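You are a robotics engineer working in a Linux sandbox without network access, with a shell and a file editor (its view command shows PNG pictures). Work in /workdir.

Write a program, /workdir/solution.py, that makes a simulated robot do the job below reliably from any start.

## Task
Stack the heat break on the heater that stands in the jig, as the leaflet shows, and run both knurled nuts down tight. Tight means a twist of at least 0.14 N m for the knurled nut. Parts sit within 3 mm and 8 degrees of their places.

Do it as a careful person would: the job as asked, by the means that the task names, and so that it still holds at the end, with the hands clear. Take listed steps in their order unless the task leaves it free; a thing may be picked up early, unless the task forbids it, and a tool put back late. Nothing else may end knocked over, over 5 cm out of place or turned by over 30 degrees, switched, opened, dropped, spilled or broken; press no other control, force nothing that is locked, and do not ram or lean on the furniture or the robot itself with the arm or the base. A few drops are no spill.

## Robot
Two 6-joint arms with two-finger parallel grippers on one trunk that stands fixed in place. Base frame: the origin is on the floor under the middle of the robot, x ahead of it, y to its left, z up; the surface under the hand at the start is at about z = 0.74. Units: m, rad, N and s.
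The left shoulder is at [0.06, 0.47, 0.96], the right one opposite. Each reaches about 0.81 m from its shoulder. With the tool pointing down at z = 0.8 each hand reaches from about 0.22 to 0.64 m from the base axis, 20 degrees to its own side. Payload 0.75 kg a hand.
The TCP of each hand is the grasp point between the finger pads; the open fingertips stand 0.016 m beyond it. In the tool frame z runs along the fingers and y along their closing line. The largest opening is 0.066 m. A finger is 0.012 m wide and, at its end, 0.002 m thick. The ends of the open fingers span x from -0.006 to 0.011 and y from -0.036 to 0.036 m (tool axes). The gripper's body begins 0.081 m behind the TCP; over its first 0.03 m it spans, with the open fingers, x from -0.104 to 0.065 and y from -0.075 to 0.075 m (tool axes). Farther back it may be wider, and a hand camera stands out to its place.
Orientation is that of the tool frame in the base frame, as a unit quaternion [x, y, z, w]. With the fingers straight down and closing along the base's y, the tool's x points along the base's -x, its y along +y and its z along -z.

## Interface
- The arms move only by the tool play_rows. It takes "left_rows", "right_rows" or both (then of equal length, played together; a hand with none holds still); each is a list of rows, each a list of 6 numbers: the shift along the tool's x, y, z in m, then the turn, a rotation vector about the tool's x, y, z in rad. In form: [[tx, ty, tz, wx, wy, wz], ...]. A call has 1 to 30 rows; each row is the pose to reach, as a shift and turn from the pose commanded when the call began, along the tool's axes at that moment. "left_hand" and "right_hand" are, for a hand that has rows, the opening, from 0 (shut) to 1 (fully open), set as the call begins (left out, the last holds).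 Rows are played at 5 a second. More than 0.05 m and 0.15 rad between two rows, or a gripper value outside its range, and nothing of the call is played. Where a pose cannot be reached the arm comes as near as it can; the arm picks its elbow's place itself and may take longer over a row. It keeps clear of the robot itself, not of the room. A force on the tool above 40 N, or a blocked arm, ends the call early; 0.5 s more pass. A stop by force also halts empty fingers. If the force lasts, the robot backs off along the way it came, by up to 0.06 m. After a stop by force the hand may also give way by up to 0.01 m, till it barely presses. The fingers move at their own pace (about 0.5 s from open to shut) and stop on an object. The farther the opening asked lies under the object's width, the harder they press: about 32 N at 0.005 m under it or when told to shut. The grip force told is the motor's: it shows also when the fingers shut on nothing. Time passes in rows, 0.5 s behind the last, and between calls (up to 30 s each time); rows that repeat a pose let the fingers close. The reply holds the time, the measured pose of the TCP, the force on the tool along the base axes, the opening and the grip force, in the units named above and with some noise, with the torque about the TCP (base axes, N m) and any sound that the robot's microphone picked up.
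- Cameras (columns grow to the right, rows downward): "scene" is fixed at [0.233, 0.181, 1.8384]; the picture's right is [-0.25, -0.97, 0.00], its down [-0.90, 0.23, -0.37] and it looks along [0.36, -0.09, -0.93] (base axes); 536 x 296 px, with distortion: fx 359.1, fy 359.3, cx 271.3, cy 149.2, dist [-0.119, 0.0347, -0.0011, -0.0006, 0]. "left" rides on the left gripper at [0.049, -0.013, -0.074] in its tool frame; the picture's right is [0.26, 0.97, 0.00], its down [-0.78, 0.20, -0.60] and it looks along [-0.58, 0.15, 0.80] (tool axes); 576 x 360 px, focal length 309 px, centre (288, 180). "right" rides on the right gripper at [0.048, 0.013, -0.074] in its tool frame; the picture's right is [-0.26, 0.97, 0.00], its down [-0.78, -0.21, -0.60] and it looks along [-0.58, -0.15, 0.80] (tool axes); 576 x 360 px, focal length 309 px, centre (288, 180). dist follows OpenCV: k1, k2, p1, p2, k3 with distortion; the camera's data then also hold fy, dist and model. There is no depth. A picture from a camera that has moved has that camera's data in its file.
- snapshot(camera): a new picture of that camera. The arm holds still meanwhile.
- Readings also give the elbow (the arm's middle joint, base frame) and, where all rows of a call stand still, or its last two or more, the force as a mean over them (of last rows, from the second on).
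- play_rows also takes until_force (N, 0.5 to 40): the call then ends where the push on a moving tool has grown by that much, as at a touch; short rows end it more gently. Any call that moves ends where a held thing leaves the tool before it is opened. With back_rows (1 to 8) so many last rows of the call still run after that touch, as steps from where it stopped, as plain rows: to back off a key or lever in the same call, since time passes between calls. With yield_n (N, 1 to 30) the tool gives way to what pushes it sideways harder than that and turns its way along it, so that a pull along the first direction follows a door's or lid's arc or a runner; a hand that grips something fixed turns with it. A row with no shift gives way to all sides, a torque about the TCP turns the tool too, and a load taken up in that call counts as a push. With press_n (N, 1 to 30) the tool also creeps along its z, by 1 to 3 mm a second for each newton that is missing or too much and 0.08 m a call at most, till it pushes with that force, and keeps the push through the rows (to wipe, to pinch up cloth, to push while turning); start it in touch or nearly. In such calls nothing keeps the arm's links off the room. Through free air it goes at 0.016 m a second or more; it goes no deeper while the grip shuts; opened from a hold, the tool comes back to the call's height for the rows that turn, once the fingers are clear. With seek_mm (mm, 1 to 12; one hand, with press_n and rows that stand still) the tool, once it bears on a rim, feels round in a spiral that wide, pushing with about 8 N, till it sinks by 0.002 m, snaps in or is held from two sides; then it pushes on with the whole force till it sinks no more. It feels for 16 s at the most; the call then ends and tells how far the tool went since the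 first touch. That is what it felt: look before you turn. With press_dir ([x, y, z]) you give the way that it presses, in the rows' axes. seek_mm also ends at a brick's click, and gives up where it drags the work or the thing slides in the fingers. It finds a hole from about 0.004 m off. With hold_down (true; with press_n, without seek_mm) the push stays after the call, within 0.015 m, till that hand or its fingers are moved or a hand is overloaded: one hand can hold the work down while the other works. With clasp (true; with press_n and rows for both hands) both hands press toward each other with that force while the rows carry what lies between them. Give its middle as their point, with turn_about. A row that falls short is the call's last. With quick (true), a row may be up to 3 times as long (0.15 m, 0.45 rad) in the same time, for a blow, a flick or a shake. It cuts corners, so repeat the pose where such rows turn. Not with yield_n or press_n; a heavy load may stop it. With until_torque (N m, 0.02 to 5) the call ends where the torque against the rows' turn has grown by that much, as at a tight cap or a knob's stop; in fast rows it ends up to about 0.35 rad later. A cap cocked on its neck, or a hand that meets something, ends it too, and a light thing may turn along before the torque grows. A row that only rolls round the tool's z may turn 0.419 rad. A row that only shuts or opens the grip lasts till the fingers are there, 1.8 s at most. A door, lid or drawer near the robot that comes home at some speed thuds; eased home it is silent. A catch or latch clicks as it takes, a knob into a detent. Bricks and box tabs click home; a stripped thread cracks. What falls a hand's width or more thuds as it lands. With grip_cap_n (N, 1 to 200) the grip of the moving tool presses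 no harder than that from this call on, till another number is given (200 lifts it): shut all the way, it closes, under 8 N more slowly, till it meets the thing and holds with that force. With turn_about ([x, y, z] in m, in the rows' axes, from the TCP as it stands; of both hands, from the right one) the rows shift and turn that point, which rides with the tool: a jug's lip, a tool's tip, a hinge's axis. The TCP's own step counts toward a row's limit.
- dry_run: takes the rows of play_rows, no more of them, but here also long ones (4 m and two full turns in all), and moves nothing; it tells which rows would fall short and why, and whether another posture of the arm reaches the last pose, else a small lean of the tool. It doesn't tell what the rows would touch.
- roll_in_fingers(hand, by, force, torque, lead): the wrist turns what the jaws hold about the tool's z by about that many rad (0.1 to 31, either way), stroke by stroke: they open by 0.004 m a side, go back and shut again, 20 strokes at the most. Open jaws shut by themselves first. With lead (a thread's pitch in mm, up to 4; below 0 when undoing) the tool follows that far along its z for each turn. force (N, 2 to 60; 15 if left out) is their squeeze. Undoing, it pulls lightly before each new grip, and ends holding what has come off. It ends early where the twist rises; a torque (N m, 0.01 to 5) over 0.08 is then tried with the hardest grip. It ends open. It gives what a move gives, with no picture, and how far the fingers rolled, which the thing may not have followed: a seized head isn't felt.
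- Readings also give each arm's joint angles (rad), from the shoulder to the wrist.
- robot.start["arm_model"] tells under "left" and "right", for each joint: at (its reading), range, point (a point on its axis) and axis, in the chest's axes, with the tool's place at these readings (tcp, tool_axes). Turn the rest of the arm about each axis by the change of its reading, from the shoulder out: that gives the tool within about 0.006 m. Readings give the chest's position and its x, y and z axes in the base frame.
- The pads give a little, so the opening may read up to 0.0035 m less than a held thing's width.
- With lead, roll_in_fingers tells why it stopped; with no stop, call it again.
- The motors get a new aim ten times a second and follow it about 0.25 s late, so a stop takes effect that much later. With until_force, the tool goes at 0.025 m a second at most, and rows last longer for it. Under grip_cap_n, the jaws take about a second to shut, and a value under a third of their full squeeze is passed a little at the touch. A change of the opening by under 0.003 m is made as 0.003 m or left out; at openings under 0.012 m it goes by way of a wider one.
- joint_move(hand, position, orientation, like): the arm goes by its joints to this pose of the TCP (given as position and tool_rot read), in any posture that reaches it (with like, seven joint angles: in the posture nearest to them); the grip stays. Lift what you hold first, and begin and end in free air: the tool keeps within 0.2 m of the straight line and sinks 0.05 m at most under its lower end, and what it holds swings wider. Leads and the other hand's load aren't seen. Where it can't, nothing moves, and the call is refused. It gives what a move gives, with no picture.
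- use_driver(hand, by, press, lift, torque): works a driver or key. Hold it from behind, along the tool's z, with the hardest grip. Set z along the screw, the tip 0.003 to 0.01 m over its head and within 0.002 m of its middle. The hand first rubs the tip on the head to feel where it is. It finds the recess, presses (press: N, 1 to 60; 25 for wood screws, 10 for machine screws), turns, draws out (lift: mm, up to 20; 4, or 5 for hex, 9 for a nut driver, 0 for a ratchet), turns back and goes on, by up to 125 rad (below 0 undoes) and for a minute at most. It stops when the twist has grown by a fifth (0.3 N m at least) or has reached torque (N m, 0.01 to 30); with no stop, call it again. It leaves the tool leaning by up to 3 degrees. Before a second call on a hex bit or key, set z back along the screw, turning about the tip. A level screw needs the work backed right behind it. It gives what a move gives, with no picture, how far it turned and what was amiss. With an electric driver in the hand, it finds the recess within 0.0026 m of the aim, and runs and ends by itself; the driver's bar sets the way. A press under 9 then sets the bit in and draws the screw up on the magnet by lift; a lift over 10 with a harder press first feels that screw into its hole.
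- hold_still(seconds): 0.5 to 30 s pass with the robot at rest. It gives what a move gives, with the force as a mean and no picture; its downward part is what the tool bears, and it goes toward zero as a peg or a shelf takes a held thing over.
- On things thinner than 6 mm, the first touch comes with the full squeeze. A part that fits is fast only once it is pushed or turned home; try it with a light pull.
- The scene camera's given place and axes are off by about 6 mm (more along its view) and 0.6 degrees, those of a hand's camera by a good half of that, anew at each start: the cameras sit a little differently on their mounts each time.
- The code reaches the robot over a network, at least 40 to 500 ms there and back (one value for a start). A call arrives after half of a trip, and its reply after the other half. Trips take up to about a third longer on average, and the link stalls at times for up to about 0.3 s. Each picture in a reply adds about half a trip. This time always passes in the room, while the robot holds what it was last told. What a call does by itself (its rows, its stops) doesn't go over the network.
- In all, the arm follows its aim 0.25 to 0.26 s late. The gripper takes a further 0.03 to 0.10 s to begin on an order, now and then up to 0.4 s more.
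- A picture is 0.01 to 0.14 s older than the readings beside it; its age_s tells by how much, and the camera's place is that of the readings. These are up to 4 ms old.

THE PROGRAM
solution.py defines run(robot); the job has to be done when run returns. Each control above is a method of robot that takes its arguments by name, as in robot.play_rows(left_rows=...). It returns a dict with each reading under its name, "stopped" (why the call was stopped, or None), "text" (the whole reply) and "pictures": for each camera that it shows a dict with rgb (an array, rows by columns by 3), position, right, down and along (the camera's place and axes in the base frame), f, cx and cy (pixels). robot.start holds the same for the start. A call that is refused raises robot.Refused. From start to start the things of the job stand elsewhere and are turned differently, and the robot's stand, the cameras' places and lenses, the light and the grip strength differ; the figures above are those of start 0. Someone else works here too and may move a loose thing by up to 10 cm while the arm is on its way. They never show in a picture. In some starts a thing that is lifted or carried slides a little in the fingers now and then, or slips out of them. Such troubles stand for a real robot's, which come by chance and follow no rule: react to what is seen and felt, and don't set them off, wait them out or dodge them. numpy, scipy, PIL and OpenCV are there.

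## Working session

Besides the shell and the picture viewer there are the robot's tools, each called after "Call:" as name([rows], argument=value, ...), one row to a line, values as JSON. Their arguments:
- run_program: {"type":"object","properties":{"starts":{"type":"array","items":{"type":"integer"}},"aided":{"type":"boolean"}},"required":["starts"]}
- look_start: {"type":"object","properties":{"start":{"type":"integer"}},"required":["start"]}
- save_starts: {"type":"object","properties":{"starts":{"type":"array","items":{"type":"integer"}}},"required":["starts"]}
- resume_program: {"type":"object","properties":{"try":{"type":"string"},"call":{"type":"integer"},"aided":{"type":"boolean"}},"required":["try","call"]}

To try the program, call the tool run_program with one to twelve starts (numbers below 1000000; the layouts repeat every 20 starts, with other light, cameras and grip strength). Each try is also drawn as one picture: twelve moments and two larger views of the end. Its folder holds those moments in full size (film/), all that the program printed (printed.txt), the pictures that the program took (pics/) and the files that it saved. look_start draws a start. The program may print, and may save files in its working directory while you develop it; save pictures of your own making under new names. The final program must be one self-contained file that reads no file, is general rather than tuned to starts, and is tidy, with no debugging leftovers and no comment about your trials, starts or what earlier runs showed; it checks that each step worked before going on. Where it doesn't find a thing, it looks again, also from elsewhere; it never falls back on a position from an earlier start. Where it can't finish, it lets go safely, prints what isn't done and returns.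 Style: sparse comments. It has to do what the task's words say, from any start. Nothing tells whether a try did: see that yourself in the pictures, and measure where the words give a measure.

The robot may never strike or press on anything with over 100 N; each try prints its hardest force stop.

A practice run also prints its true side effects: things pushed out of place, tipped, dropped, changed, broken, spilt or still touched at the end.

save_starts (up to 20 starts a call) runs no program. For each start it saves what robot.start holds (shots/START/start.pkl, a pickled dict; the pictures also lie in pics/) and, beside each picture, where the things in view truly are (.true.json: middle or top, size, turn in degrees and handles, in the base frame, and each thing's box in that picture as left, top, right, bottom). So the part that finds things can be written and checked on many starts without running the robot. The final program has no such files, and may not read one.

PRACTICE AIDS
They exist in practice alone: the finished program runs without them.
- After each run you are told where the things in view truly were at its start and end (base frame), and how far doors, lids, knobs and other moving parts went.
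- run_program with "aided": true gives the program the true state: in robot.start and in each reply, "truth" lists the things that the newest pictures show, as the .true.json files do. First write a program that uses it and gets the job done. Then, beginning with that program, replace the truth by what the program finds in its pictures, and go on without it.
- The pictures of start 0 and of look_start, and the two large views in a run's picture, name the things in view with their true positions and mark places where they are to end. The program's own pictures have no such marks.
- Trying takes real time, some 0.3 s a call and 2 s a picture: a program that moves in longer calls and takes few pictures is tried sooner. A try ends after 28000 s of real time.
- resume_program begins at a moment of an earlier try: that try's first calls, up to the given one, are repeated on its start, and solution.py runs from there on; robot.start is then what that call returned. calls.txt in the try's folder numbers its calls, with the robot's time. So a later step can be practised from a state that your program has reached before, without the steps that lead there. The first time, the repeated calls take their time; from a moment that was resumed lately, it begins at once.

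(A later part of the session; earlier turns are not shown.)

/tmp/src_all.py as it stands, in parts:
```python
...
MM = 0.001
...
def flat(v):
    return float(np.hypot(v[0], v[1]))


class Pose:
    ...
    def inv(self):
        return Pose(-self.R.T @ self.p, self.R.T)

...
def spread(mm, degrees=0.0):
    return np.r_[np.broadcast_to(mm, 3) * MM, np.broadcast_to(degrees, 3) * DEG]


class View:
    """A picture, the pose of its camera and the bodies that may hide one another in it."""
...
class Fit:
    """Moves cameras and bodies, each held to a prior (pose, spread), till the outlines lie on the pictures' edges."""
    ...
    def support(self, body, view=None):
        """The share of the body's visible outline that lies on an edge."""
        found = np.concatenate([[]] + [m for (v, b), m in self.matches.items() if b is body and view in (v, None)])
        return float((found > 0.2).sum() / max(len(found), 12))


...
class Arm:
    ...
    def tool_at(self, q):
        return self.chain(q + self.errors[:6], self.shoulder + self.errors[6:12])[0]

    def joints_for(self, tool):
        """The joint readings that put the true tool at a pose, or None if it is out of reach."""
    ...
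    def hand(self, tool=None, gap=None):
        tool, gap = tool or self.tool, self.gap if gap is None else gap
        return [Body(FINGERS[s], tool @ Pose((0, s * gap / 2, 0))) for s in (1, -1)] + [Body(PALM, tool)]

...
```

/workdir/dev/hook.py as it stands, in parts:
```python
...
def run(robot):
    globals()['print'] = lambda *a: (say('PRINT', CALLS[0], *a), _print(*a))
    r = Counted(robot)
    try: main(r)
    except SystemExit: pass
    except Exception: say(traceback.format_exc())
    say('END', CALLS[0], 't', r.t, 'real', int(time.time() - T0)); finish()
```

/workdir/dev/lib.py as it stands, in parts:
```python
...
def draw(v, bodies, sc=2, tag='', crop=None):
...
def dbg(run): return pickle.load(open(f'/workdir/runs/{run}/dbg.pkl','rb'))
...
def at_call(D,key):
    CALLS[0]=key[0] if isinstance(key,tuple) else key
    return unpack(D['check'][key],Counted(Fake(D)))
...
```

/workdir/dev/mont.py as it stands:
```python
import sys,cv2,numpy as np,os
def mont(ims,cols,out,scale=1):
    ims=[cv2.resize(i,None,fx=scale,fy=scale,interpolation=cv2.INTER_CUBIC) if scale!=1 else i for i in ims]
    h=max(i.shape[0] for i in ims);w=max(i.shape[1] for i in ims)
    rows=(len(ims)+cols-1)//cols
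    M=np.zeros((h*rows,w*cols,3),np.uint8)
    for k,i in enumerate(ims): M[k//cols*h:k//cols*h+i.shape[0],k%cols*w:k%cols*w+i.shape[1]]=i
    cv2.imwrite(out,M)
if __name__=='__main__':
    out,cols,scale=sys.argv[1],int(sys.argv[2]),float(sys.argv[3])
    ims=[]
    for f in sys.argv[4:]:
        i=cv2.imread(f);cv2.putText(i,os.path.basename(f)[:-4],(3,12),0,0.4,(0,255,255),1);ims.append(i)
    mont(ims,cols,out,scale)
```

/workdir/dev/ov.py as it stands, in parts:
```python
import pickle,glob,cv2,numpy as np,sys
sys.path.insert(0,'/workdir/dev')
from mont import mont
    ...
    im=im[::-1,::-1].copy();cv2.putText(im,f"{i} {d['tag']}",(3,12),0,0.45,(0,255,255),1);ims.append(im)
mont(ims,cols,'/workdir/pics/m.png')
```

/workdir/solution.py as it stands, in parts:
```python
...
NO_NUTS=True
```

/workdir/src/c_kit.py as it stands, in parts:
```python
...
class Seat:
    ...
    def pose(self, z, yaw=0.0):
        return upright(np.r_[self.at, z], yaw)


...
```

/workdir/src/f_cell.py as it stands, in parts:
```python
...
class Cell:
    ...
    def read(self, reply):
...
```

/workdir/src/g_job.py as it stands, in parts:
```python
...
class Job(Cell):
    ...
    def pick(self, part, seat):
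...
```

Call:
run_program(starts=[0,1,2,3,4,5,6,7,8,9,10,11], aided=true)

```text
start 0: the program ran to its end; ended at 1014 s after 487 calls; force stops 0; side effects: none; picture: runs/019_start0/film.png
truly, at the start (base frame, m): brown fibre ring middle [0.619, 0.122, 0.763], turned -90.0 degrees; steel backing ring middle [0.619, 0.212, 0.763], turned -90.0 degrees; black fibre ring middle [0.619, -0.138, 0.763], turned -90.0 degrees; thick black collar middle [0.619, -0.228, 0.756], turned -90.0 degrees; ceramic spacer middle [0.529, 0.112, 0.757], turned -90.0 degrees; ceramic spacer middle [0.529, 0.162, 0.757], turned -90.0 degrees; ceramic spacer middle [0.474, 0.112, 0.757], turned -90.0 degrees; ceramic spacer middle [0.474, 0.162, 0.757], turned -90.0 degrees; red terminal sleeve middle [0.529, 0.217, 0.762], turned -90.0 degrees; wide washer middle [0.529, -0.128, 0.763], turned -90.0 degrees; red terminal sleeve middle [0.474, 0.217, 0.762], turned -90.0 degrees; wide washer middle [0.474, -0.128, 0.763], turned -90.0 degrees; knurled nut middle [0.529, -0.193, 0.756], turned -90.0 degrees; knurled nut middle [0.474, -0.193, 0.756], turned -90.0 degrees; upright heater middle [0.554, -0.008, 0.85], turned -90.0 degrees; heat break kit board middle [0.544, -0.008, 0.798], turned -90.0 degrees
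truly, at the end (base frame, m): brown fibre ring middle [0.554, -0.009, 0.903], turned -90.0 degrees; steel backing ring middle [0.578, 0.146, 0.751], turned -94.0 degrees; black fibre ring middle [0.619, -0.138, 0.763], turned -90.0 degrees; thick black collar middle [0.619, -0.228, 0.756], turned -90.0 degrees; ceramic spacer middle [0.554, 0.014, 0.911], turned -41.0 degrees; ceramic spacer middle [0.532, -0.009, 0.911], turned -43.0 degrees; ceramic spacer middle [0.577, -0.009, 0.911], turned -107.0 degrees; red terminal sleeve middle [0.547, -0.009, 0.914], turned -39.0 degrees; wide washer middle [0.529, -0.128, 0.763], turned -90.0 degrees; red terminal sleeve middle [0.561, -0.009, 0.914], turned -115.0 degrees; knurled nut middle [0.529, -0.193, 0.756], turned -90.0 degrees; knurled nut middle [0.474, -0.193, 0.756], turned -90.0 degrees
Trying again: the steel backing ring slipped out of the fingers.
Trying again: the left hand does not get to its place.
Trying again: the left hand does not get to its place.
Trying again: the left hand does not get to its place.
Trying again: the left hand does not get to its place.
Giving up: the left hand does not get to its place. Not done: put on the steel backing ring, put on the black fibre ring, put on the black collar, put on the washer, put on the washer, put on the knurled nut, put on the knurled nut, tighten 2 of the nuts.

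start 1: the program ran to its end; ended at 870 s after 481 calls; force stops 0; side effects: none; picture: runs/019_start1/film.png
truly, at the start (base frame, m): brown fibre ring middle [0.619, 0.122, 0.763], turned -90.0 degrees; steel backing ring middle [0.619, 0.212, 0.763], turned -90.0 degrees; black fibre ring middle [0.619, -0.138, 0.763], turned -90.0 degrees; thick black collar middle [0.619, -0.228, 0.756], turned -90.0 degrees; ceramic spacer middle [0.529, 0.112, 0.757], turned -90.0 degrees; ceramic spacer middle [0.529, 0.162, 0.757], turned -90.0 degrees; ceramic spacer middle [0.474, 0.112, 0.757], turned -90.0 degrees; ceramic spacer middle [0.474, 0.162, 0.757], turned -90.0 degrees; red terminal sleeve middle [0.529, 0.217, 0.762], turned -90.0 degrees; wide washer middle [0.529, -0.128, 0.763], turned -90.0 degrees; red terminal sleeve middle [0.474, 0.217, 0.762], turned -90.0 degrees; wide washer middle [0.474, -0.128, 0.763], turned -90.0 degrees; knurled nut middle [0.529, -0.193, 0.756], turned -90.0 degrees; knurled nut middle [0.474, -0.193, 0.756], turned -90.0 degrees; upright heater middle [0.554, -0.008, 0.85], turned -90.0 degrees; heat break kit board middle [0.544, -0.008, 0.798], turned -90.0 degrees
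truly, at the end (base frame, m): brown fibre ring middle [0.554, -0.008, 0.903], turned -90.0 degrees; steel backing ring middle [0.553, -0.007, 0.919], turned -90.0 degrees; black fibre ring middle [0.554, -0.009, 0.921], turned -90.0 degrees; thick black collar middle [0.554, -0.008, 0.927], turned -90.0 degrees; ceramic spacer middle [0.553, 0.015, 0.911], turned -43.0 degrees; ceramic spacer middle [0.531, -0.008, 0.911], turned -49.0 degrees; red terminal sleeve middle [0.547, -0.008, 0.914], turned -62.0 degrees; wide washer middle [0.554, -0.03, 0.934], turned -139.0 degrees; red terminal sleeve middle [0.561, -0.008, 0.914], turned -120.0 degrees; wide washer middle [0.554, 0.014, 0.934], turned -72.0 degrees; knurled nut middle [0.554, -0.031, 0.946], turned -114.0 degrees; knurled nut middle [0.554, 0.014, 0.946], turned -71.0 degrees; upright heater middle [0.554, -0.008, 0.85], turned -90.0 degrees; heat break kit board middle [0.544, -0.008, 0.798], turned -90.0 degrees; heat break kit leaflet middle [0.821, 0.273, 0.873], turned -88.0 degrees
Trying again: the heater is not where it was.

start 2: the program ran to its end; ended at 724 s after 346 calls; force stops 0; side effects: none; picture: runs/019_start2/film.png
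truly, at the start (base frame, m): brown fibre ring middle [0.619, 0.122, 0.763], turned -90.0 degrees; steel backing ring middle [0.619, 0.212, 0.763], turned -90.0 degrees; black fibre ring middle [0.619, -0.138, 0.763], turned -90.0 degrees; thick black collar middle [0.619, -0.228, 0.756], turned -90.0 degrees; ceramic spacer middle [0.529, 0.112, 0.757], turned -90.0 degrees; ceramic spacer middle [0.529, 0.162, 0.757], turned -90.0 degrees; ceramic spacer middle [0.474, 0.112, 0.757], turned -90.0 degrees; ceramic spacer middle [0.474, 0.162, 0.757], turned -90.0 degrees; red terminal sleeve middle [0.529, 0.217, 0.762], turned -90.0 degrees; red terminal sleeve middle [0.474, 0.217, 0.762], turned -90.0 degrees; wide washer middle [0.474, -0.128, 0.763], turned -90.0 degrees; knurled nut middle [0.529, -0.193, 0.756], turned -90.0 degrees; knurled nut middle [0.474, -0.193, 0.756], turned -90.0 degrees; upright heater middle [0.554, -0.008, 0.85], turned -90.0 degrees; heat break kit board middle [0.544, -0.008, 0.798], turned -90.0 degrees
truly, at the end (base frame, m): brown fibre ring middle [0.553, -0.008, 0.903], turned -90.0 degrees; steel backing ring middle [0.554, -0.008, 0.919], turned -90.0 degrees; black fibre ring middle [0.553, -0.008, 0.921], turned -90.0 degrees; thick black collar middle [0.619, -0.228, 0.756], turned -90.0 degrees; ceramic spacer middle [0.553, 0.014, 0.911], turned -45.0 degrees; ceramic spacer middle [0.531, -0.008, 0.911], turned -55.0 degrees; ceramic spacer middle [0.554, -0.03, 0.911], turned -96.0 degrees; ceramic spacer middle [0.576, -0.008, 0.911], turned -150.0 degrees; red terminal sleeve middle [0.547, -0.008, 0.914], turned -55.0 degrees; wide washer middle [0.529, -0.128, 0.763], turned -90.0 degrees; red terminal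 sleeve middle [0.561, -0.008, 0.914], turned -113.0 degrees; wide washer middle [0.474, -0.128, 0.763], turned -90.0 degrees; knurled nut middle [0.529, -0.193, 0.756], turned -90.0 degrees; knurled nut middle [0.474, -0.193, 0.756], turned -90.0 degrees; upright heater middle [0.554, -0.008, 0.85], turned -90.0 degrees; heat break kit board middle [0.544, -0.008, 0.798], turned -90.0 degrees
Trying again: the ceramic spacer is not where it was.

start 3: the program ran to its end; ended at 1183 s after 681 calls; force stops 0; side effects: none; picture: runs/019_start3/film.png
truly, at the start (base frame, m): brown fibre ring middle [0.619, 0.122, 0.763], turned -90.0 degrees; steel backing ring middle [0.619, 0.212, 0.763], turned -90.0 degrees; black fibre ring middle [0.619, -0.138, 0.763], turned -90.0 degrees; thick black collar middle [0.619, -0.228, 0.756], turned -90.0 degrees; ceramic spacer middle [0.529, 0.112, 0.757], turned -90.0 degrees; ceramic spacer middle [0.529, 0.162, 0.757], turned -90.0 degrees; ceramic spacer middle [0.474, 0.112, 0.757], turned -90.0 degrees; ceramic spacer middle [0.474, 0.162, 0.757], turned -90.0 degrees; red terminal sleeve middle [0.529, 0.217, 0.762], turned -90.0 degrees; wide washer middle [0.529, -0.128, 0.763], turned -90.0 degrees; red terminal sleeve middle [0.474, 0.217, 0.762], turned -90.0 degrees; wide washer middle [0.474, -0.128, 0.763], turned -90.0 degrees; knurled nut middle [0.529, -0.193, 0.756], turned -90.0 degrees; knurled nut middle [0.474, -0.193, 0.756], turned -90.0 degrees; upright heater middle [0.554, -0.008, 0.85], turned -90.0 degrees; heat break kit board middle [0.544, -0.008, 0.798], turned -90.0 degrees
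truly, at the end (base frame, m): brown fibre ring middle [0.553, -0.008, 0.903], turned -90.0 degrees; steel backing ring middle [0.554, -0.008, 0.919], turned -90.0 degrees; black fibre ring middle [0.554, -0.008, 0.921], turned -89.0 degrees; thick black collar middle [0.554, -0.009, 0.928], turned -90.0 degrees; ceramic spacer middle [0.553, 0.015, 0.911], turned -44.0 degrees; ceramic spacer middle [0.576, -0.008, 0.911], turned -61.0 degrees; red terminal sleeve middle [0.547, -0.007, 0.914], turned -65.0 degrees; wide washer middle [0.529, -0.128, 0.763], turned -90.0 degrees; red terminal sleeve middle [0.561, -0.007, 0.914], turned -112.0 degrees; wide washer middle [0.461, -0.125, 0.751], turned -77.0 degrees; knurled nut middle [0.529, -0.193, 0.756], turned -90.0 degrees; knurled nut middle [0.474, -0.193, 0.756], turned -90.0 degrees
Trying again: the ceramic spacer is not where it was.
Trying again: the washer does not go onto its pin.
Trying again: the right hand does not get to its place.
Trying again: the washer is not where it was.
Trying again: the right hand does not get to its place.
Trying again: the right hand does not get to its place.
Giving up: the washer is not where it was. Not done: put on the washer, put on the washer, put on the knurled nut, put on the knurled nut, tighten 2 of the nuts.

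start 4: the program ran to its end; ended at 1065 s after 556 calls; force stops 0; side effects: none; picture: runs/019_start4/film.png
truly, at the start (base frame, m): brown fibre ring middle [0.619, 0.122, 0.763], turned -90.0 degrees; steel backing ring middle [0.619, 0.212, 0.763], turned -90.0 degrees; black fibre ring middle [0.619, -0.138, 0.763], turned -90.0 degrees; thick black collar middle [0.619, -0.228, 0.756], turned -90.0 degrees; ceramic spacer middle [0.529, 0.112, 0.757], turned -90.0 degrees; ceramic spacer middle [0.529, 0.162, 0.757], turned -90.0 degrees; ceramic spacer middle [0.474, 0.112, 0.757], turned -90.0 degrees; ceramic spacer middle [0.474, 0.162, 0.757], turned -90.0 degrees; red terminal sleeve middle [0.529, 0.217, 0.762], turned -90.0 degrees; wide washer middle [0.529, -0.128, 0.763], turned -90.0 degrees; red terminal sleeve middle [0.474, 0.217, 0.762], turned -90.0 degrees; wide washer middle [0.474, -0.128, 0.763], turned -90.0 degrees; knurled nut middle [0.529, -0.193, 0.756], turned -90.0 degrees; knurled nut middle [0.474, -0.193, 0.756], turned -90.0 degrees; upright heater middle [0.554, -0.008, 0.85], turned -90.0 degrees; heat break kit board middle [0.544, -0.008, 0.798], turned -90.0 degrees
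truly, at the end (base frame, m): brown fibre ring middle [0.554, -0.008, 0.903], turned -90.0 degrees; steel backing ring middle [0.555, -0.008, 0.919], turned -91.0 degrees; black fibre ring middle [0.555, -0.008, 0.921], turned -91.0 degrees; thick black collar middle [0.555, -0.007, 0.927], turned -91.0 degrees; ceramic spacer middle [0.555, 0.015, 0.911], turned -158.0 degrees; ceramic spacer middle [0.532, -0.007, 0.911], turned -56.0 degrees; red terminal sleeve middle [0.547, -0.008, 0.914], turned -63.0 degrees; wide washer middle [0.555, -0.03, 0.934], turned -153.0 degrees; red terminal sleeve middle [0.562, -0.008, 0.914], turned -117.0 degrees; wide washer middle [0.554, 0.015, 0.934], turned -75.0 degrees; knurled nut middle [0.554, -0.03, 0.946], turned -114.0 degrees; knurled nut middle [0.554, 0.015, 0.946], turned -159.0 degrees; upright heater middle [0.554, -0.008, 0.85], turned -90.0 degrees; heat break kit board middle [0.544, -0.008, 0.798], turned -90.0 degrees; heat break kit leaflet middle [0.829, 0.26, 0.873], turned -92.0 degrees
Trying again: the ceramic spacer is not where it was.

start 5: the program ran to its end; ended at 1335 s after 648 calls; force stops 0; side effects: none; picture: runs/019_start5/film.png
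truly, at the start (base frame, m): brown fibre ring middle [0.619, 0.122, 0.763], turned -90.0 degrees; steel backing ring middle [0.619, 0.212, 0.763], turned -90.0 degrees; black fibre ring middle [0.619, -0.138, 0.763], turned -90.0 degrees; thick black collar middle [0.619, -0.228, 0.756], turned -90.0 degrees; ceramic spacer middle [0.529, 0.112, 0.757], turned -90.0 degrees; ceramic spacer middle [0.529, 0.162, 0.757], turned -90.0 degrees; ceramic spacer middle [0.474, 0.112, 0.757], turned -90.0 degrees; ceramic spacer middle [0.474, 0.162, 0.757], turned -90.0 degrees; red terminal sleeve middle [0.529, 0.217, 0.762], turned -90.0 degrees; wide washer middle [0.529, -0.128, 0.763], turned -90.0 degrees; red terminal sleeve middle [0.474, 0.217, 0.762], turned -90.0 degrees; wide washer middle [0.474, -0.128, 0.763], turned -90.0 degrees; knurled nut middle [0.529, -0.193, 0.756], turned -90.0 degrees; knurled nut middle [0.474, -0.193, 0.756], turned -90.0 degrees; small die middle [0.439, 0.769, 0.754], turned -90.0 degrees; bolt tub middle [0.524, 0.694, 0.755], turned -90.0 degrees
truly, at the end (base frame, m): brown fibre ring middle [0.554, -0.008, 0.903], turned -90.0 degrees; steel backing ring middle [0.554, -0.008, 0.919], turned -91.0 degrees; black fibre ring middle [0.553, -0.008, 0.921], turned -91.0 degrees; thick black collar middle [0.554, -0.008, 0.928], turned -91.0 degrees; ceramic spacer middle [0.554, 0.015, 0.911], turned -43.0 degrees; ceramic spacer middle [0.531, -0.008, 0.911], turned -50.0 degrees; ceramic spacer middle [0.576, -0.008, 0.911], turned -66.0 degrees; ceramic spacer middle [0.554, -0.031, 0.911], turned -125.0 degrees; red terminal sleeve middle [0.546, -0.008, 0.914], turned -67.0 degrees; wide washer middle [0.529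, -0.128, 0.763], turned -90.0 degrees; wide washer middle [0.474, -0.128, 0.763], turned -90.0 degrees; knurled nut middle [0.529, -0.193, 0.756], turned -90.0 degrees; knurled nut middle [0.474, -0.193, 0.756], turned -90.0 degrees
Trying again: the left arm stopped: stopped in row 5 (left hand): the held thing left the tool; the commanded pose is now the measured one.
Trying again: the ceramic spacer is not where it was.
Trying again: the heater is not where it was.
Trying again: a black collar is not found.
Trying again: a black collar is not found.
Trying again: a black collar is not found.
Trying again: a black collar is not found.
Giving up: a black collar is not found. Not done: put on the black collar, put on the washer, put on the washer, put on the knurled nut, put on the knurled nut, tighten 2 of the nuts.

start 6: the program ran to its end; ended at 1043 s after 523 calls; force stops 0; side effects: none; picture: runs/019_start6/film.png
truly, at the start (base frame, m): brown fibre ring middle [0.619, 0.122, 0.763], turned -90.0 degrees; steel backing ring middle [0.619, 0.212, 0.763], turned -90.0 degrees; black fibre ring middle [0.619, -0.138, 0.763], turned -90.0 degrees; thick black collar middle [0.619, -0.228, 0.756], turned -90.0 degrees; ceramic spacer middle [0.529, 0.112, 0.757], turned -90.0 degrees; ceramic spacer middle [0.529, 0.162, 0.757], turned -90.0 degrees; ceramic spacer middle [0.474, 0.112, 0.757], turned -90.0 degrees; ceramic spacer middle [0.474, 0.162, 0.757], turned -90.0 degrees; red terminal sleeve middle [0.529, 0.217, 0.762], turned -90.0 degrees; wide washer middle [0.529, -0.128, 0.763], turned -90.0 degrees; red terminal sleeve middle [0.474, 0.217, 0.762], turned -90.0 degrees; wide washer middle [0.474, -0.128,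 0.763], turned -90.0 degrees; knurled nut middle [0.529, -0.193, 0.756], turned -90.0 degrees; knurled nut middle [0.474, -0.193, 0.756], turned -90.0 degrees; upright heater middle [0.554, -0.008, 0.85], turned -90.0 degrees; heat break kit board middle [0.544, -0.008, 0.798], turned -90.0 degrees
truly, at the end (base frame, m): brown fibre ring middle [0.554, -0.008, 0.903], turned -90.0 degrees; steel backing ring middle [0.555, -0.008, 0.919], turned -89.0 degrees; black fibre ring middle [0.554, -0.009, 0.921], turned -90.0 degrees; thick black collar middle [0.553, -0.009, 0.927], turned -90.0 degrees; ceramic spacer middle [0.554, 0.014, 0.911], turned -42.0 degrees; ceramic spacer middle [0.532, -0.008, 0.911], turned -52.0 degrees; red terminal sleeve middle [0.546, -0.008, 0.914], turned -34.0 degrees; wide washer middle [0.554, -0.03, 0.934], turned -164.0 degrees; red terminal sleeve middle [0.561, -0.008, 0.914], turned -109.0 degrees; wide washer middle [0.554, 0.014, 0.934], turned -73.0 degrees; knurled nut middle [0.554, -0.031, 0.946], turned -114.0 degrees; knurled nut middle [0.554, 0.014, 0.946], turned -161.0 degrees; upright heater middle [0.554, -0.008, 0.85], turned -90.0 degrees; heat break kit board middle [0.544, -0.008, 0.798], turned -90.0 degrees; heat break kit leaflet middle [0.829, 0.311, 0.873], turned -92.0 degrees
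Trying again: the heater is not where it was.

start 7: the program ran to its end; ended at 1579 s after 705 calls; force stops 0; side effects: none; picture: runs/019_start7/film.png
truly, at the start (base frame, m): brown fibre ring middle [0.619, 0.122, 0.763], turned -90.0 degrees; steel backing ring middle [0.619, 0.212, 0.763], turned -90.0 degrees; black fibre ring middle [0.619, -0.138, 0.763], turned -90.0 degrees; thick black collar middle [0.619, -0.228, 0.756], turned -90.0 degrees; ceramic spacer middle [0.529, 0.112, 0.757], turned -90.0 degrees; ceramic spacer middle [0.529, 0.162, 0.757], turned -90.0 degrees; ceramic spacer middle [0.474, 0.112, 0.757], turned -90.0 degrees; ceramic spacer middle [0.474, 0.162, 0.757], turned -90.0 degrees; red terminal sleeve middle [0.529, 0.217, 0.762], turned -90.0 degrees; wide washer middle [0.529, -0.128, 0.763], turned -90.0 degrees; red terminal sleeve middle [0.474, 0.217, 0.762], turned -90.0 degrees; wide washer middle [0.474, -0.128, 0.763], turned -90.0 degrees; knurled nut middle [0.529, -0.193, 0.756], turned -90.0 degrees; knurled nut middle [0.474, -0.193, 0.756], turned -90.0 degrees; upright heater middle [0.554, -0.008, 0.85], turned -90.0 degrees; heat break kit board middle [0.544, -0.008, 0.798], turned -90.0 degrees
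truly, at the end (base frame, m): brown fibre ring middle [0.554, -0.009, 0.903], turned -91.0 degrees; steel backing ring middle [0.553, -0.008, 0.919], turned -90.0 degrees; black fibre ring middle [0.555, -0.008, 0.921], turned -90.0 degrees; thick black collar middle [0.554, -0.009, 0.928], turned -91.0 degrees; ceramic spacer middle [0.554, 0.014, 0.911], turned -48.0 degrees; ceramic spacer middle [0.532, -0.008, 0.911], turned -65.0 degrees; ceramic spacer middle [0.577, -0.009, 0.911], turned -150.0 degrees; ceramic spacer middle [0.554, -0.031, 0.911], turned -145.0 degrees; red terminal sleeve middle [0.547, -0.009, 0.914], turned -59.0 degrees; wide washer middle [0.529, -0.128, 0.763], turned -90.0 degrees; red terminal sleeve middle [0.561, -0.008, 0.914], turned -96.0 degrees; wide washer middle [0.474, -0.128, 0.763], turned -90.0 degrees; knurled nut middle [0.527, -0.188, 0.756], turned -89.0 degrees; knurled nut middle [0.474, -0.193, 0.756], turned -90.0 degrees
Trying again: the right arm cannot reach [ 0.54 -0.03  0.96].
Trying again: the heater is not where it was.
Trying again: a black collar is not found.
Trying again: a black collar is not found.
Trying again: a black collar is not found.
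Trying again: a black collar is not found.
Giving up: a black collar is not found. Not done: put on the black collar, put on the washer, put on the washer, put on the knurled nut, put on the knurled nut, tighten 2 of the nuts.

start 8: the program ran to its end; ended at 1331 s after 583 calls; force stops 0; side effects: none; picture: runs/019_start8/film.png
truly, at the start (base frame, m): brown fibre ring middle [0.619, 0.122, 0.763], turned -90.0 degrees; steel backing ring middle [0.619, 0.212, 0.763], turned -90.0 degrees; black fibre ring middle [0.619, -0.138, 0.763], turned -90.0 degrees; thick black collar middle [0.619, -0.228, 0.756], turned -90.0 degrees; wide washer middle [0.529, -0.128, 0.763], turned -90.0 degrees; knurled nut middle [0.529, -0.193, 0.756], turned -90.0 degrees; knurled nut middle [0.474, -0.193, 0.756], turned -90.0 degrees; small die middle [0.439, 0.769, 0.754], turned -90.0 degrees; bolt tub middle [0.524, 0.694, 0.755], turned -90.0 degrees; medium die middle [0.524, 0.769, 0.755], turned -90.0 degrees; upright heater middle [0.554, -0.008, 0.85], turned -90.0 degrees; large die middle [0.614, 0.769, 0.756], turned -90.0 degrees; heat break kit board middle [0.544, -0.008, 0.798], turned -90.0 degrees
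truly, at the end (base frame, m): brown fibre ring middle [0.554, -0.008, 0.903], turned -90.0 degrees; steel backing ring middle [0.553, -0.008, 0.919], turned -90.0 degrees; black fibre ring middle [0.554, -0.008, 0.921], turned -90.0 degrees; thick black collar middle [0.553, -0.007, 0.927], turned -90.0 degrees; ceramic spacer middle [0.554, 0.015, 0.911], turned -43.0 degrees; ceramic spacer middle [0.531, -0.008, 0.911], turned -54.0 degrees; red terminal sleeve middle [0.546, -0.008, 0.914], turned -46.0 degrees; wide washer middle [0.554, -0.03, 0.934], turned -162.0 degrees; red terminal sleeve middle [0.561, -0.008, 0.914], turned -111.0 degrees; wide washer middle [0.553, 0.015, 0.934], turned -68.0 degrees; knurled nut middle [0.554, -0.03, 0.946], turned -116.0 degrees; knurled nut middle [0.554, 0.015, 0.946], turned -113.0 degrees; upright heater middle [0.554, -0.008, 0.85], turned -89.0 degrees; heat break kit board middle [0.544, -0.008, 0.798], turned -90.0 degrees; heat break kit leaflet middle [0.821, 0.243, 0.873], turned -90.0 degrees
Trying again: the heater is not where it was.
Trying again: a black collar is not found.
Trying again: a black collar is not found.

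start 9: the program ran to its end; ended at 1358 s after 601 calls; force stops 0; side effects: none; picture: runs/019_start9/film.png
truly, at the start (base frame, m): brown fibre ring middle [0.619, 0.122, 0.763], turned -90.0 degrees; steel backing ring middle [0.619, 0.212, 0.763], turned -90.0 degrees; black fibre ring middle [0.619, -0.138, 0.763], turned -90.0 degrees; thick black collar middle [0.619, -0.228, 0.756], turned -90.0 degrees; ceramic spacer middle [0.529, 0.112, 0.757], turned -90.0 degrees; ceramic spacer middle [0.529, 0.162, 0.757], turned -90.0 degrees; ceramic spacer middle [0.474, 0.112, 0.757], turned -90.0 degrees; ceramic spacer middle [0.474, 0.162, 0.757], turned -90.0 degrees; red terminal sleeve middle [0.529, 0.217, 0.762], turned -90.0 degrees; wide washer middle [0.529, -0.128, 0.763], turned -90.0 degrees; red terminal sleeve middle [0.474, 0.217, 0.762], turned -90.0 degrees; wide washer middle [0.474, -0.128, 0.763], turned -90.0 degrees; knurled nut middle [0.529, -0.193, 0.756], turned -90.0 degrees; knurled nut middle [0.474, -0.193, 0.756], turned -90.0 degrees; upright heater middle [0.554, -0.008, 0.85], turned -90.0 degrees; heat break kit board middle [0.544, -0.008, 0.798], turned -90.0 degrees
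truly, at the end (base frame, m): brown fibre ring middle [0.554, -0.009, 0.903], turned -90.0 degrees; steel backing ring middle [0.554, -0.009, 0.919], turned -90.0 degrees; black fibre ring middle [0.554, -0.008, 0.921], turned -90.0 degrees; thick black collar middle [0.554, -0.008, 0.928], turned -90.0 degrees; ceramic spacer middle [0.554, 0.015, 0.911], turned -44.0 degrees; ceramic spacer middle [0.531, -0.009, 0.911], turned -48.0 degrees; ceramic spacer middle [0.576, -0.008, 0.911], turned -150.0 degrees; red terminal sleeve middle [0.547, -0.008, 0.914], turned -59.0 degrees; wide washer middle [0.529, -0.128, 0.763], turned -90.0 degrees; red terminal sleeve middle [0.561, -0.008, 0.914], turned -112.0 degrees; wide washer middle [0.474, -0.128, 0.763], turned -90.0 degrees; knurled nut middle [0.529, -0.193, 0.756], turned -90.0 degrees; knurled nut middle [0.474, -0.193, 0.756], turned -90.0 degrees
Trying again: the heater is not where it was.
Trying again: a black collar is not found.
Trying again: a black collar is not found.
Trying again: a black collar is not found.
Trying again: a black collar is not found.
Giving up: a black collar is not found. Not done: put on the black collar, put on the washer, put on the washer, put on the knurled nut, put on the knurled nut, tighten 2 of the nuts.

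start 10: the program ran to its end; ended at 1249 s after 580 calls; force stops 0; side effects: none; picture: runs/019_start10/film.png
truly, at the start (base frame, m): brown fibre ring middle [0.619, 0.122, 0.763], turned -90.0 degrees; steel backing ring middle [0.619, 0.212, 0.763], turned -90.0 degrees; black fibre ring middle [0.619, -0.138, 0.763], turned -90.0 degrees; thick black collar middle [0.619, -0.228, 0.756], turned -90.0 degrees; ceramic spacer middle [0.529, 0.112, 0.757], turned -90.0 degrees; ceramic spacer middle [0.529, 0.162, 0.757], turned -90.0 degrees; ceramic spacer middle [0.474, 0.112, 0.757], turned -90.0 degrees; ceramic spacer middle [0.474, 0.162, 0.757], turned -90.0 degrees; red terminal sleeve middle [0.529, 0.217, 0.762], turned -90.0 degrees; wide washer middle [0.529, -0.128, 0.763], turned -90.0 degrees; red terminal sleeve middle [0.474, 0.217, 0.762], turned -90.0 degrees; wide washer middle [0.474, -0.128, 0.763], turned -90.0 degrees; knurled nut middle [0.529, -0.193, 0.756], turned -90.0 degrees; knurled nut middle [0.474, -0.193, 0.756], turned -90.0 degrees; upright heater middle [0.554, -0.008, 0.85], turned -90.0 degrees; heat break kit board middle [0.544, -0.008, 0.798], turned -90.0 degrees
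truly, at the end (base frame, m): brown fibre ring middle [0.555, -0.007, 0.903], turned -90.0 degrees; steel backing ring middle [0.554, -0.008, 0.919], turned -91.0 degrees; black fibre ring middle [0.554, -0.007, 0.921], turned -91.0 degrees; thick black collar middle [0.554, -0.008, 0.928], turned -91.0 degrees; ceramic spacer middle [0.554, 0.016, 0.911], turned -44.0 degrees; ceramic spacer middle [0.532, -0.007, 0.911], turned -48.0 degrees; ceramic spacer middle [0.577, -0.007, 0.911], turned -116.0 degrees; ceramic spacer middle [0.554, -0.03, 0.911], turned -140.0 degrees; red terminal sleeve middle [0.546, -0.007, 0.914], turned -65.0 degrees; wide washer middle [0.529, -0.128, 0.763], turned -90.0 degrees; red terminal sleeve middle [0.561, -0.008, 0.914], turned -114.0 degrees; wide washer middle [0.474, -0.128, 0.763], turned -90.0 degrees; knurled nut middle [0.529, -0.193, 0.756], turned -90.0 degrees; knurled nut middle [0.474, -0.193, 0.756], turned -90.0 degrees
Trying again: the heater is not where it was.
Trying again: a black collar is not found.
Trying again: a black collar is not found.
Trying again: a black collar is not found.
Trying again: a black collar is not found.
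Giving up: a black collar is not found. Not done: put on the black collar, put on the washer, put on the washer, put on the knurled nut, put on the knurled nut, tighten 2 of the nuts.

start 11: the program ran to its end; ended at 1150 s after 599 calls; force stops 0; side effects: none; picture: runs/019_start11/film.png
truly, at the start (base frame, m): brown fibre ring middle [0.619, 0.122, 0.763], turned -90.0 degrees; steel backing ring middle [0.619, 0.212, 0.763], turned -90.0 degrees; black fibre ring middle [0.619, -0.138, 0.763], turned -90.0 degrees; thick black collar middle [0.619, -0.228, 0.756], turned -90.0 degrees; ceramic spacer middle [0.529, 0.112, 0.757], turned -90.0 degrees; ceramic spacer middle [0.529, 0.162, 0.757], turned -90.0 degrees; ceramic spacer middle [0.474, 0.112, 0.757], turned -90.0 degrees; ceramic spacer middle [0.474, 0.162, 0.757], turned -90.0 degrees; red terminal sleeve middle [0.529, 0.217, 0.762], turned -90.0 degrees; wide washer middle [0.529, -0.128, 0.763], turned -90.0 degrees; red terminal sleeve middle [0.474, 0.217, 0.762], turned -90.0 degrees; wide washer middle [0.474, -0.128, 0.763], turned -90.0 degrees; knurled nut middle [0.529, -0.193, 0.756], turned -90.0 degrees; knurled nut middle [0.474, -0.193, 0.756], turned -90.0 degrees; upright heater middle [0.554, -0.008, 0.85], turned -90.0 degrees; heat break kit board middle [0.544, -0.008, 0.798], turned -90.0 degrees
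truly, at the end (base frame, m): brown fibre ring middle [0.554, -0.007, 0.903], turned -90.0 degrees; steel backing ring middle [0.554, -0.008, 0.919], turned -90.0 degrees; black fibre ring middle [0.553, -0.008, 0.921], turned -90.0 degrees; thick black collar middle [0.554, -0.008, 0.927], turned -90.0 degrees; ceramic spacer middle [0.554, 0.015, 0.911], turned -44.0 degrees; ceramic spacer middle [0.531, -0.007, 0.911], turned -56.0 degrees; red terminal sleeve middle [0.547, -0.008, 0.914], turned -62.0 degrees; wide washer middle [0.554, -0.03, 0.934], turned -162.0 degrees; red terminal sleeve middle [0.561, -0.008, 0.914], turned -113.0 degrees; wide washer middle [0.554, 0.014, 0.934], turned -147.0 degrees; knurled nut middle [0.554, -0.03, 0.946], turned -114.0 degrees; knurled nut middle [0.554, 0.015, 0.946], turned -160.0 degrees; upright heater middle [0.554, -0.008, 0.85], turned -90.0 degrees; heat break kit board middle [0.544, -0.008, 0.798], turned -90.0 degrees; heat break kit leaflet middle [0.826, 0.241, 0.873], turned -91.0 degrees
Trying again: the ceramic spacer is not where it was.
```

```bash
cd /workdir
for s in 0 2 3 4 5 7 11; do echo == $s; grep -B3 -m2 -A0 "PRINT" runs/019_start$s/out.txt | cut -c1-230; done; tail -12 runs/019_start2/out.txt | cut -c1-200; tail -qn1 runs/019_start*/out.txt
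```

```text
== 0
  302 choose_descent -44.06 16.90
  !call 303 play_rows stopped in row 8 (left hand): the held thing left the tool; the commanded pose is now the measured one left joints allow a turn about the tool's z of: [2.094, -3.84]|heard: thud|stopped in row 8 (left hand): 
  302 set_down released at [ 2.9 134.9 8.8 2.6 -2.9]
PRINT 303 Trying again: the steel backing ring slipped out of the fingers.
--
  329 choose_grasp left tilt 44.00 head -75.31
  331 sight_part 0.90 d [-1. 0.1 0.2 -0. 0. 0. ] T -175.9 -132.6 -0.2 y-95.0 t0
  329 pick gap None
PRINT 338 Trying again: the left hand does not get to its place.
== 2
  142 sight_part 1.00 d [ 0.3 -0. 0. 0. -0. 0. ] T -39.7 -194.4 0.4 y-90.0 t0
  145 sight_part 0.19 d [ 1.6 0.8 0. -0. -0. -0. ] T -41.3 -195.3 0.3 y-90.0 t0
  140 pick gap None
PRINT 146 Trying again: the ceramic spacer is not where it was.
== 3
  203 sight_part 0.96 d [ 2.1 -0.5 0. -0. -0. -0. ] T -41.2 -143.9 0.9 y-90.0 t0
  207 sight_part 0.22 d [-1.6 1.1 -0. 0. 0. 0. ] T -15.7 -148.0 0.9 y-91.0 t0
  200 pick gap None
PRINT 208 Trying again: the ceramic spacer is not where it was.
--
  534 sight_load 0.69/0.79 0.75/0.85 0.74/0.85 0.70/0.69 0.57/0.67 0.65/0.00 0.49/0.58 0.74/0.75 d [ 0.4 0.2 -0.2 0. -0. -0. ] at [ 1.3 24. 42.9 0.3 0. ] T -24.3 -26.0 1.0 y-87.0 t2
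  537 sight_load 0.72/0.79 0.78/0.92 0.79/0.92 0.66/0.69 0.56/0.83 0.58/0.75 0.51/0.83 0.79/0.77 d [ 0. 0. 0. 0. -0.1 -0. ] at [ 0.6 23.3 52. 0.4 0. ] T -23.6 -25.3 0.8 y-87.0 t2
  449 set_down released at [ 0.6 23.3 52. 0.4 0. ]
PRINT 539 Trying again: the washer does not go onto its pin.
== 4
  235 sight_part 0.99 d [ 0.3 -1. 0. -0. 0. -0. ] T -95.5 -142.5 0.1 y-90.0 t0
  238 sight_part 0.25 d [ 0. -3.5 0. 0. 0. 0. ] T 23.5 -92.0 154.1 y-150.0 t0
  233 pick gap None
PRINT 239 Trying again: the ceramic spacer is not where it was.
== 5
  142 sight_load 0.82/0.93 0.97/0.98 d [ 0.1 -0.1 -0. 0. 0. -0. ] at [ 0. -0.5 39. 0.2 -0.1] T 1.0 0.5 -0.1 y-90.0 t0
  !call 147 play_rows stopped in row 5 (left hand): the held thing left the tool; the commanded pose is now the measured one left joints allow a turn about the tool's z of: [2.967, -3.142]|stopped in row 5 (left hand): the held th
  130 set_down released at [ 0.9 0.3 6.1 0.2 -0. ]
PRINT 147 Trying again: the left arm stopped: stopped in row 5 (left hand): the held thing left the tool; the commanded pose is now the measured one.
--
  201 sight_part 0.94 d [ 1.7 0.8 0. 0. -0. -0. ] T -41.8 -145.9 0.1 y-90.0 t0
  205 sight_part 0.14 d [ 3.9 0.1 0. -0. 0. 0. ] T -45.7 -146.1 0.0 y-90.0 t0
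  199 pick gap None
PRINT 206 Trying again: the ceramic spacer is not where it was.
== 7
  358 sight_load 0.78/0.83 0.55/0.80 0.54/0.80 0.58/0.66 0.45/0.29 0.34/0.30 0.36/0.34 d [ 0.5 0.1 -0.1 -0.1 -0.1 0. ] at [-0.7 0.1 45.6 0.6 0.3] T 0.7 -1.1 0.3 y-90.0 t2
  361 sight_load 0.79/0.85 0.53/0.77 0.53/0.77 0.71/0.51 0.40/0.48 0.36/0.28 0.44/0.33 d [ 2.7 -4.6 -0.9 -7.4 7.3 -4. ] at [ 3.3 -4.6 41.8 10.2 -4.2] T -3.4 4.5 1.1 y-91.0 t3
  352 set_down released at [ 3.3 -4.6 41.8 10.2 -4.2]
PRINT 363 Trying again: the right arm cannot reach [ 0.54 -0.03  0.96].
--
  453 sight_load 0.61/0.82 0.95/0.74 d [-0.4 -0.3 0.1 -0. 0.1 0.1] at [ 1.1 0. 22.9 0.3 -0. ] T -0.1 1.0 -0.1 y-91.0 t0
  433 set_down released at [-0.7 0. 19.6 0.1 0.1]
  458 find_on_pin 0.39/0.56 0.23/0.56 None 
PRINT 460 Trying again: the heater is not where it was.
== 11
  181 sight_part 0.94 d [ 2.3 -0.3 0. -0. -0. -0. ] T -45.7 -143.4 0.8 y-90.0 t0
  186 sight_part 0.23 d [0.5 0.8 0. 0. 0. 0. ] T -46.3 -144.2 0.8 y-90.0 t0
  178 pick gap None
PRINT 187 Trying again: the ceramic spacer is not where it was.
    ~~~~~~~~~~~~^^^^^^^^^^^^^^^^^^^^^^^^^^
  File "solution.py", line 1368, in persist_
    return _persist(s, logged, subject)
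  File "solution.py", line 1235, in persist
    return step(subject)
  File "solution.py", line 1367, in logged
    return step(x)
  File "solution.py", line 1173, in fill
    part = min(loose, key=lambda part: part.pose.p[0] - 0.1 * abs(part.pose.p[1]))
ValueError: min() iterable argument is empty

END 346 t 723.20 real 970
END 487 t 1014.20 real 1320
END 481 t 869.20 real 1444
END 580 t 1249.10 real 1430
END 599 t 1148.70 real 2019
END 346 t 723.20 real 970
END 681 t 1183.00 real 1912
END 556 t 1063.50 real 1836
END 648 t 1334.80 real 1588
END 523 t 1041.50 real 1668
END 705 t 1578.80 real 1896
END 583 t 1329.30 real 1952
END 601 t 1357.90 real 1560
```

```bash
cd /workdir && cat > dev/ovs.py <<'EOF'
import subprocess,sys,cv2
sys.path.insert(0,'/workdir/dev')
from mont import mont
# usage: ovs.py RUN cols scale "[(start,call),...]" cw ch
ims=[]
for s,c in eval(sys.argv[4]):
    subprocess.run(['python3','/workdir/dev/ov.py',f'{sys.argv[1]}_start{s}','1',sys.argv[3],f'[{c}]']+sys.argv[5:]); im=cv2.imread('/workdir/pics/m.png'); cv2.putText(im,f's{s}',(3,26),0,.45,(0,255,255),1); ims.append(im)
mont(ims,int(sys.argv[2]),'/workdir/pics/m.png')
EOF
python3 dev/ovs.py 019 4 1.1 "[(2,143),(2,146),(3,204),(3,208),(4,236),(4,239),(11,182),(11,187)]" 300 260; grep -h "take_stock" runs/019_start2/out.txt | cut -c1-400; grep -h "sight_part" runs/019_start*/out.txt | awk '{print $3}' | sort -n | awk '{a[NR]=$1} END{for(i=1;i<=30;i++) printf "%s ", a[i]; print "n=" NR}'
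```

```text
  42 take_stock missing [] 
  168 take_stock missing ['knurled nut'] [('steel', 76, 220, 13, 0), ('ceramic', -15, 170, 7, 0), ('ceramic', -15, 120, 7, 0), ('ceramic', -23, 229, 7, 0), ('ceramic', -70, 120, 7, 0), ('washer', -64, -118, 1, 0), ('black', 77, -128, 12, 0), ('black', 77, -219, 6, 0), ('washer', -13, -118, 13, 0), ('knurled', -14, -183, 6, 0)]
  190 take_stock missing ['black collar', 'knurled nut', 'knurled nut'] [('steel', 76, 220, 13, 0), ('ceramic', -15, 120, 7, 0), ('ceramic', -15, 170, 7, 0), ('ceramic', -70, 120, 7, 0), ('ceramic', -23, 229, 7, 0), ('washer', -15, -119, 13, 0), ('black', 76, -129, 12, 0), ('washer', -157, 232, 1, 0)]
0.14 0.19 0.22 0.23 0.25 0.34 0.40 0.65 0.65 0.67 0.69 0.70 0.70 0.70 0.71 0.72 0.72 0.74 0.75 0.75 0.76 0.76 0.77 0.77 0.77 0.78 0.78 0.78 0.79 0.79 n=298
```

View /workdir/pics/m.png

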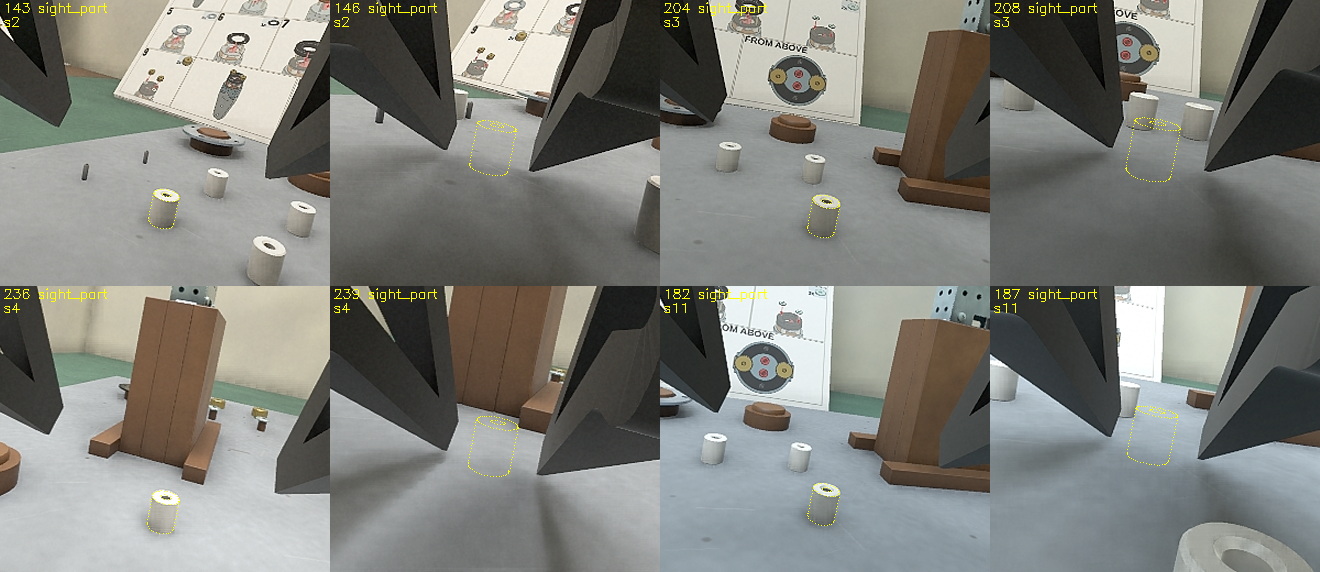

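```bash
cd /workdir
grep -h calibrate runs/019_start2/out.txt; cat > dev/t2.py <<'EOF'
exec(open('/workdir/dev/lib.py').read())
D=dbg('019_start2')
keys=[k for k in D['check'] if not isinstance(k,tuple)]; print(keys)
c=at_call(D,140); B0=c.board.pose
c2=at_call(D,[k for k in keys if k>190][0]); print((c2.board.pose-B0)/spread(1,1))
ims=[]
for n in sorted(D['pics']):
    if 150<n<=190:
        p=dict(D['pics'][n]); p['rgb']=cv2.imdecode(p['rgb'],1); v=View(dict(pictures=dict(x=p)),'x')
        a=c.arms[int(v.pose.p[1]<-.0)]; E=a.errors; a.errors=0*E; q=a.joints_for(v.pose@a.mount.inv()); a.errors=E
        if q is None: print(n,'noq'); continue
        T=a.tool_at(q); v=View(dict(pictures=dict(x=p)),'x',T@a.lens,[c.board,c.heater]+c.parts,a.hand(T,.066)[:2]); p0=v.pose
        if a.side=='right': ims.append(draw(v,[c.heater,c.board],.75,n))
        f=Fit([v],[c.board]+c.parts,{v:(p0,spread(5,1))},6); print(n,a.side,q,((v.pose-p0)/spread(1,1)).round(1),round(f.support(c.board),2))
mont(ims[:6],3,'/workdir/pics/m.png')
for a in c.arms: print(a.errors/MM,[((s-a.tool_at(q)@a.lens)[:3]/MM).round(1).tolist() for q,s,w in a.sightings])
EOF
python3 dev/t2.py
```

```text
  5 calibrate 8 ['0.86', '0.96', '0.95', '0.93', '0.97', '0.94', '0.97', '0.95']
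  23 calibrate 8 ['0.85', '0.68', '0.96', '0.76', '0.96', '0.97', '0.97', '0.90']
[0, 68, 103, 140, 151, 218, 242, 272, 298, 322, 346]
[ 0.1  -0.08 -0.    0.    0.    0.13]
153 left [0.82 0.21 1.39 0.05 1.5  0.14] [-0.7 -2.3  0.3  0.2 -0.   0.4] 0.88
155 left [0.76 0.67 0.91 0.06 1.69 0.64] [ 0.  -0.3  0.8  0.1  0.1  0.1] 0.94
157 left [ 0.5   0.68  0.99  0.15  1.68 -0.22] [-0.1  0.5  0.5  0.   0.   0.1] 0.9
159 left [0.63 0.35 1.88 0.01 0.61 0.1 ] [ 0.1 -0.2  0.6  0.1  0.1  0.1] 0.93
162 right [0.76 0.17 1.45 0.06 1.51 0.14] [-0.5  5.7  3.2 -0.5 -0.  -0.1] 0.74
164 right [0.72 0.63 1.   0.06 1.69 0.66] [ 2.1  2.8  2.3 -0.3  0.6 -0.1] 0.8
166 right [ 0.45  0.66  1.03  0.15  1.7  -0.22] [ 2.9  0.4  2.  -0.2  0.6  0.2] 0.81
168 right [0.55 0.36 1.89 0.06 0.64 0.06] [ 1.9  0.7  3.5 -0.3  0.3  0.1] 0.66
171 left [0.95 0.74 0.87 0.07 1.76 0.07] [ 0.8 -1.9  0.5  0.3  0.2  0.2] 0.73
173 left [0.87 0.17 1.69 0.08 1.59 0.1 ] [ 0.5 -1.   1.5  0.2  0.1  0.1] 0.78
175 left [0.4  0.19 1.67 0.09 1.6  0.1 ] [ 0.9 -1.1  4.4  0.5  0.4 -0.1] 0.98
177 left [0.37 0.46 1.22 0.06 1.52 0.09] [-0.  -1.8  2.2  0.4  0.1  0.2] 0.96
179 left [ 0.45  0.69  1.11  0.25  1.13 -0.86] [ 0.  -0.1  0.7  0.2 -0.   0.2] 0.9
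182 right [0.91 0.66 1.02 0.06 1.73 0.08] [-1.9  6.9 -2.1 -0.8 -0.  -0.2] 0.57
184 right [0.8  0.14 1.74 0.08 1.61 0.09] [-1.5  0.1  3.6  0.2  0.3  0.1] 0.53
186 right [0.33 0.19 1.68 0.08 1.63 0.08] [ 2.7 -4.3  7.9 -0.   0.7  0.4] 0.69
188 right [0.31 0.47 1.21 0.07 1.55 0.1 ] [ 8.3  1.   7.2 -0.8  1.3  0.3] 0.96
190 right [ 0.4   0.69  1.11  0.27  1.17 -0.86] [ 2.1  1.7  0.8 -0.1  0.2  0.3] 0.65
[  9.48  -0.69   5.53 -44.58  34.58   5.09   2.4    7.97  -0.95   2.62  -4.82 -12.84   5.61  -1.67  -4.89  -2.41  -1.09  -0.26] [[-0.0, -0.1, -0.1], [-0.2, -0.2, 0.2], [0.6, 0.3, -0.0], [-0.0, 0.4, 0.5], [-0.1, 0.0, -0.1], [0.1, -0.1, 0.1], [-0.0, -0.4, -0.3], [0.2, 0.9, -0.8]]
[  5.8  -22.05  13.04 -59.86  -6.65 -52.17  -7.48  15.18  -3.36  -8.67   8.73   7.85   7.35   3.48 -11.17   1.34  -5.57  -3.05] [[-0.0, -0.3, -0.4], [1.2, 5.0, -0.3], [-0.9, -2.4, -2.2], [4.4, 0.7, 1.4], [-1.5, -1.4, -1.4], [0.1, -0.2, -0.6], [1.0, 0.1, 1.0], [1.7, -1.5, -0.6]]
```

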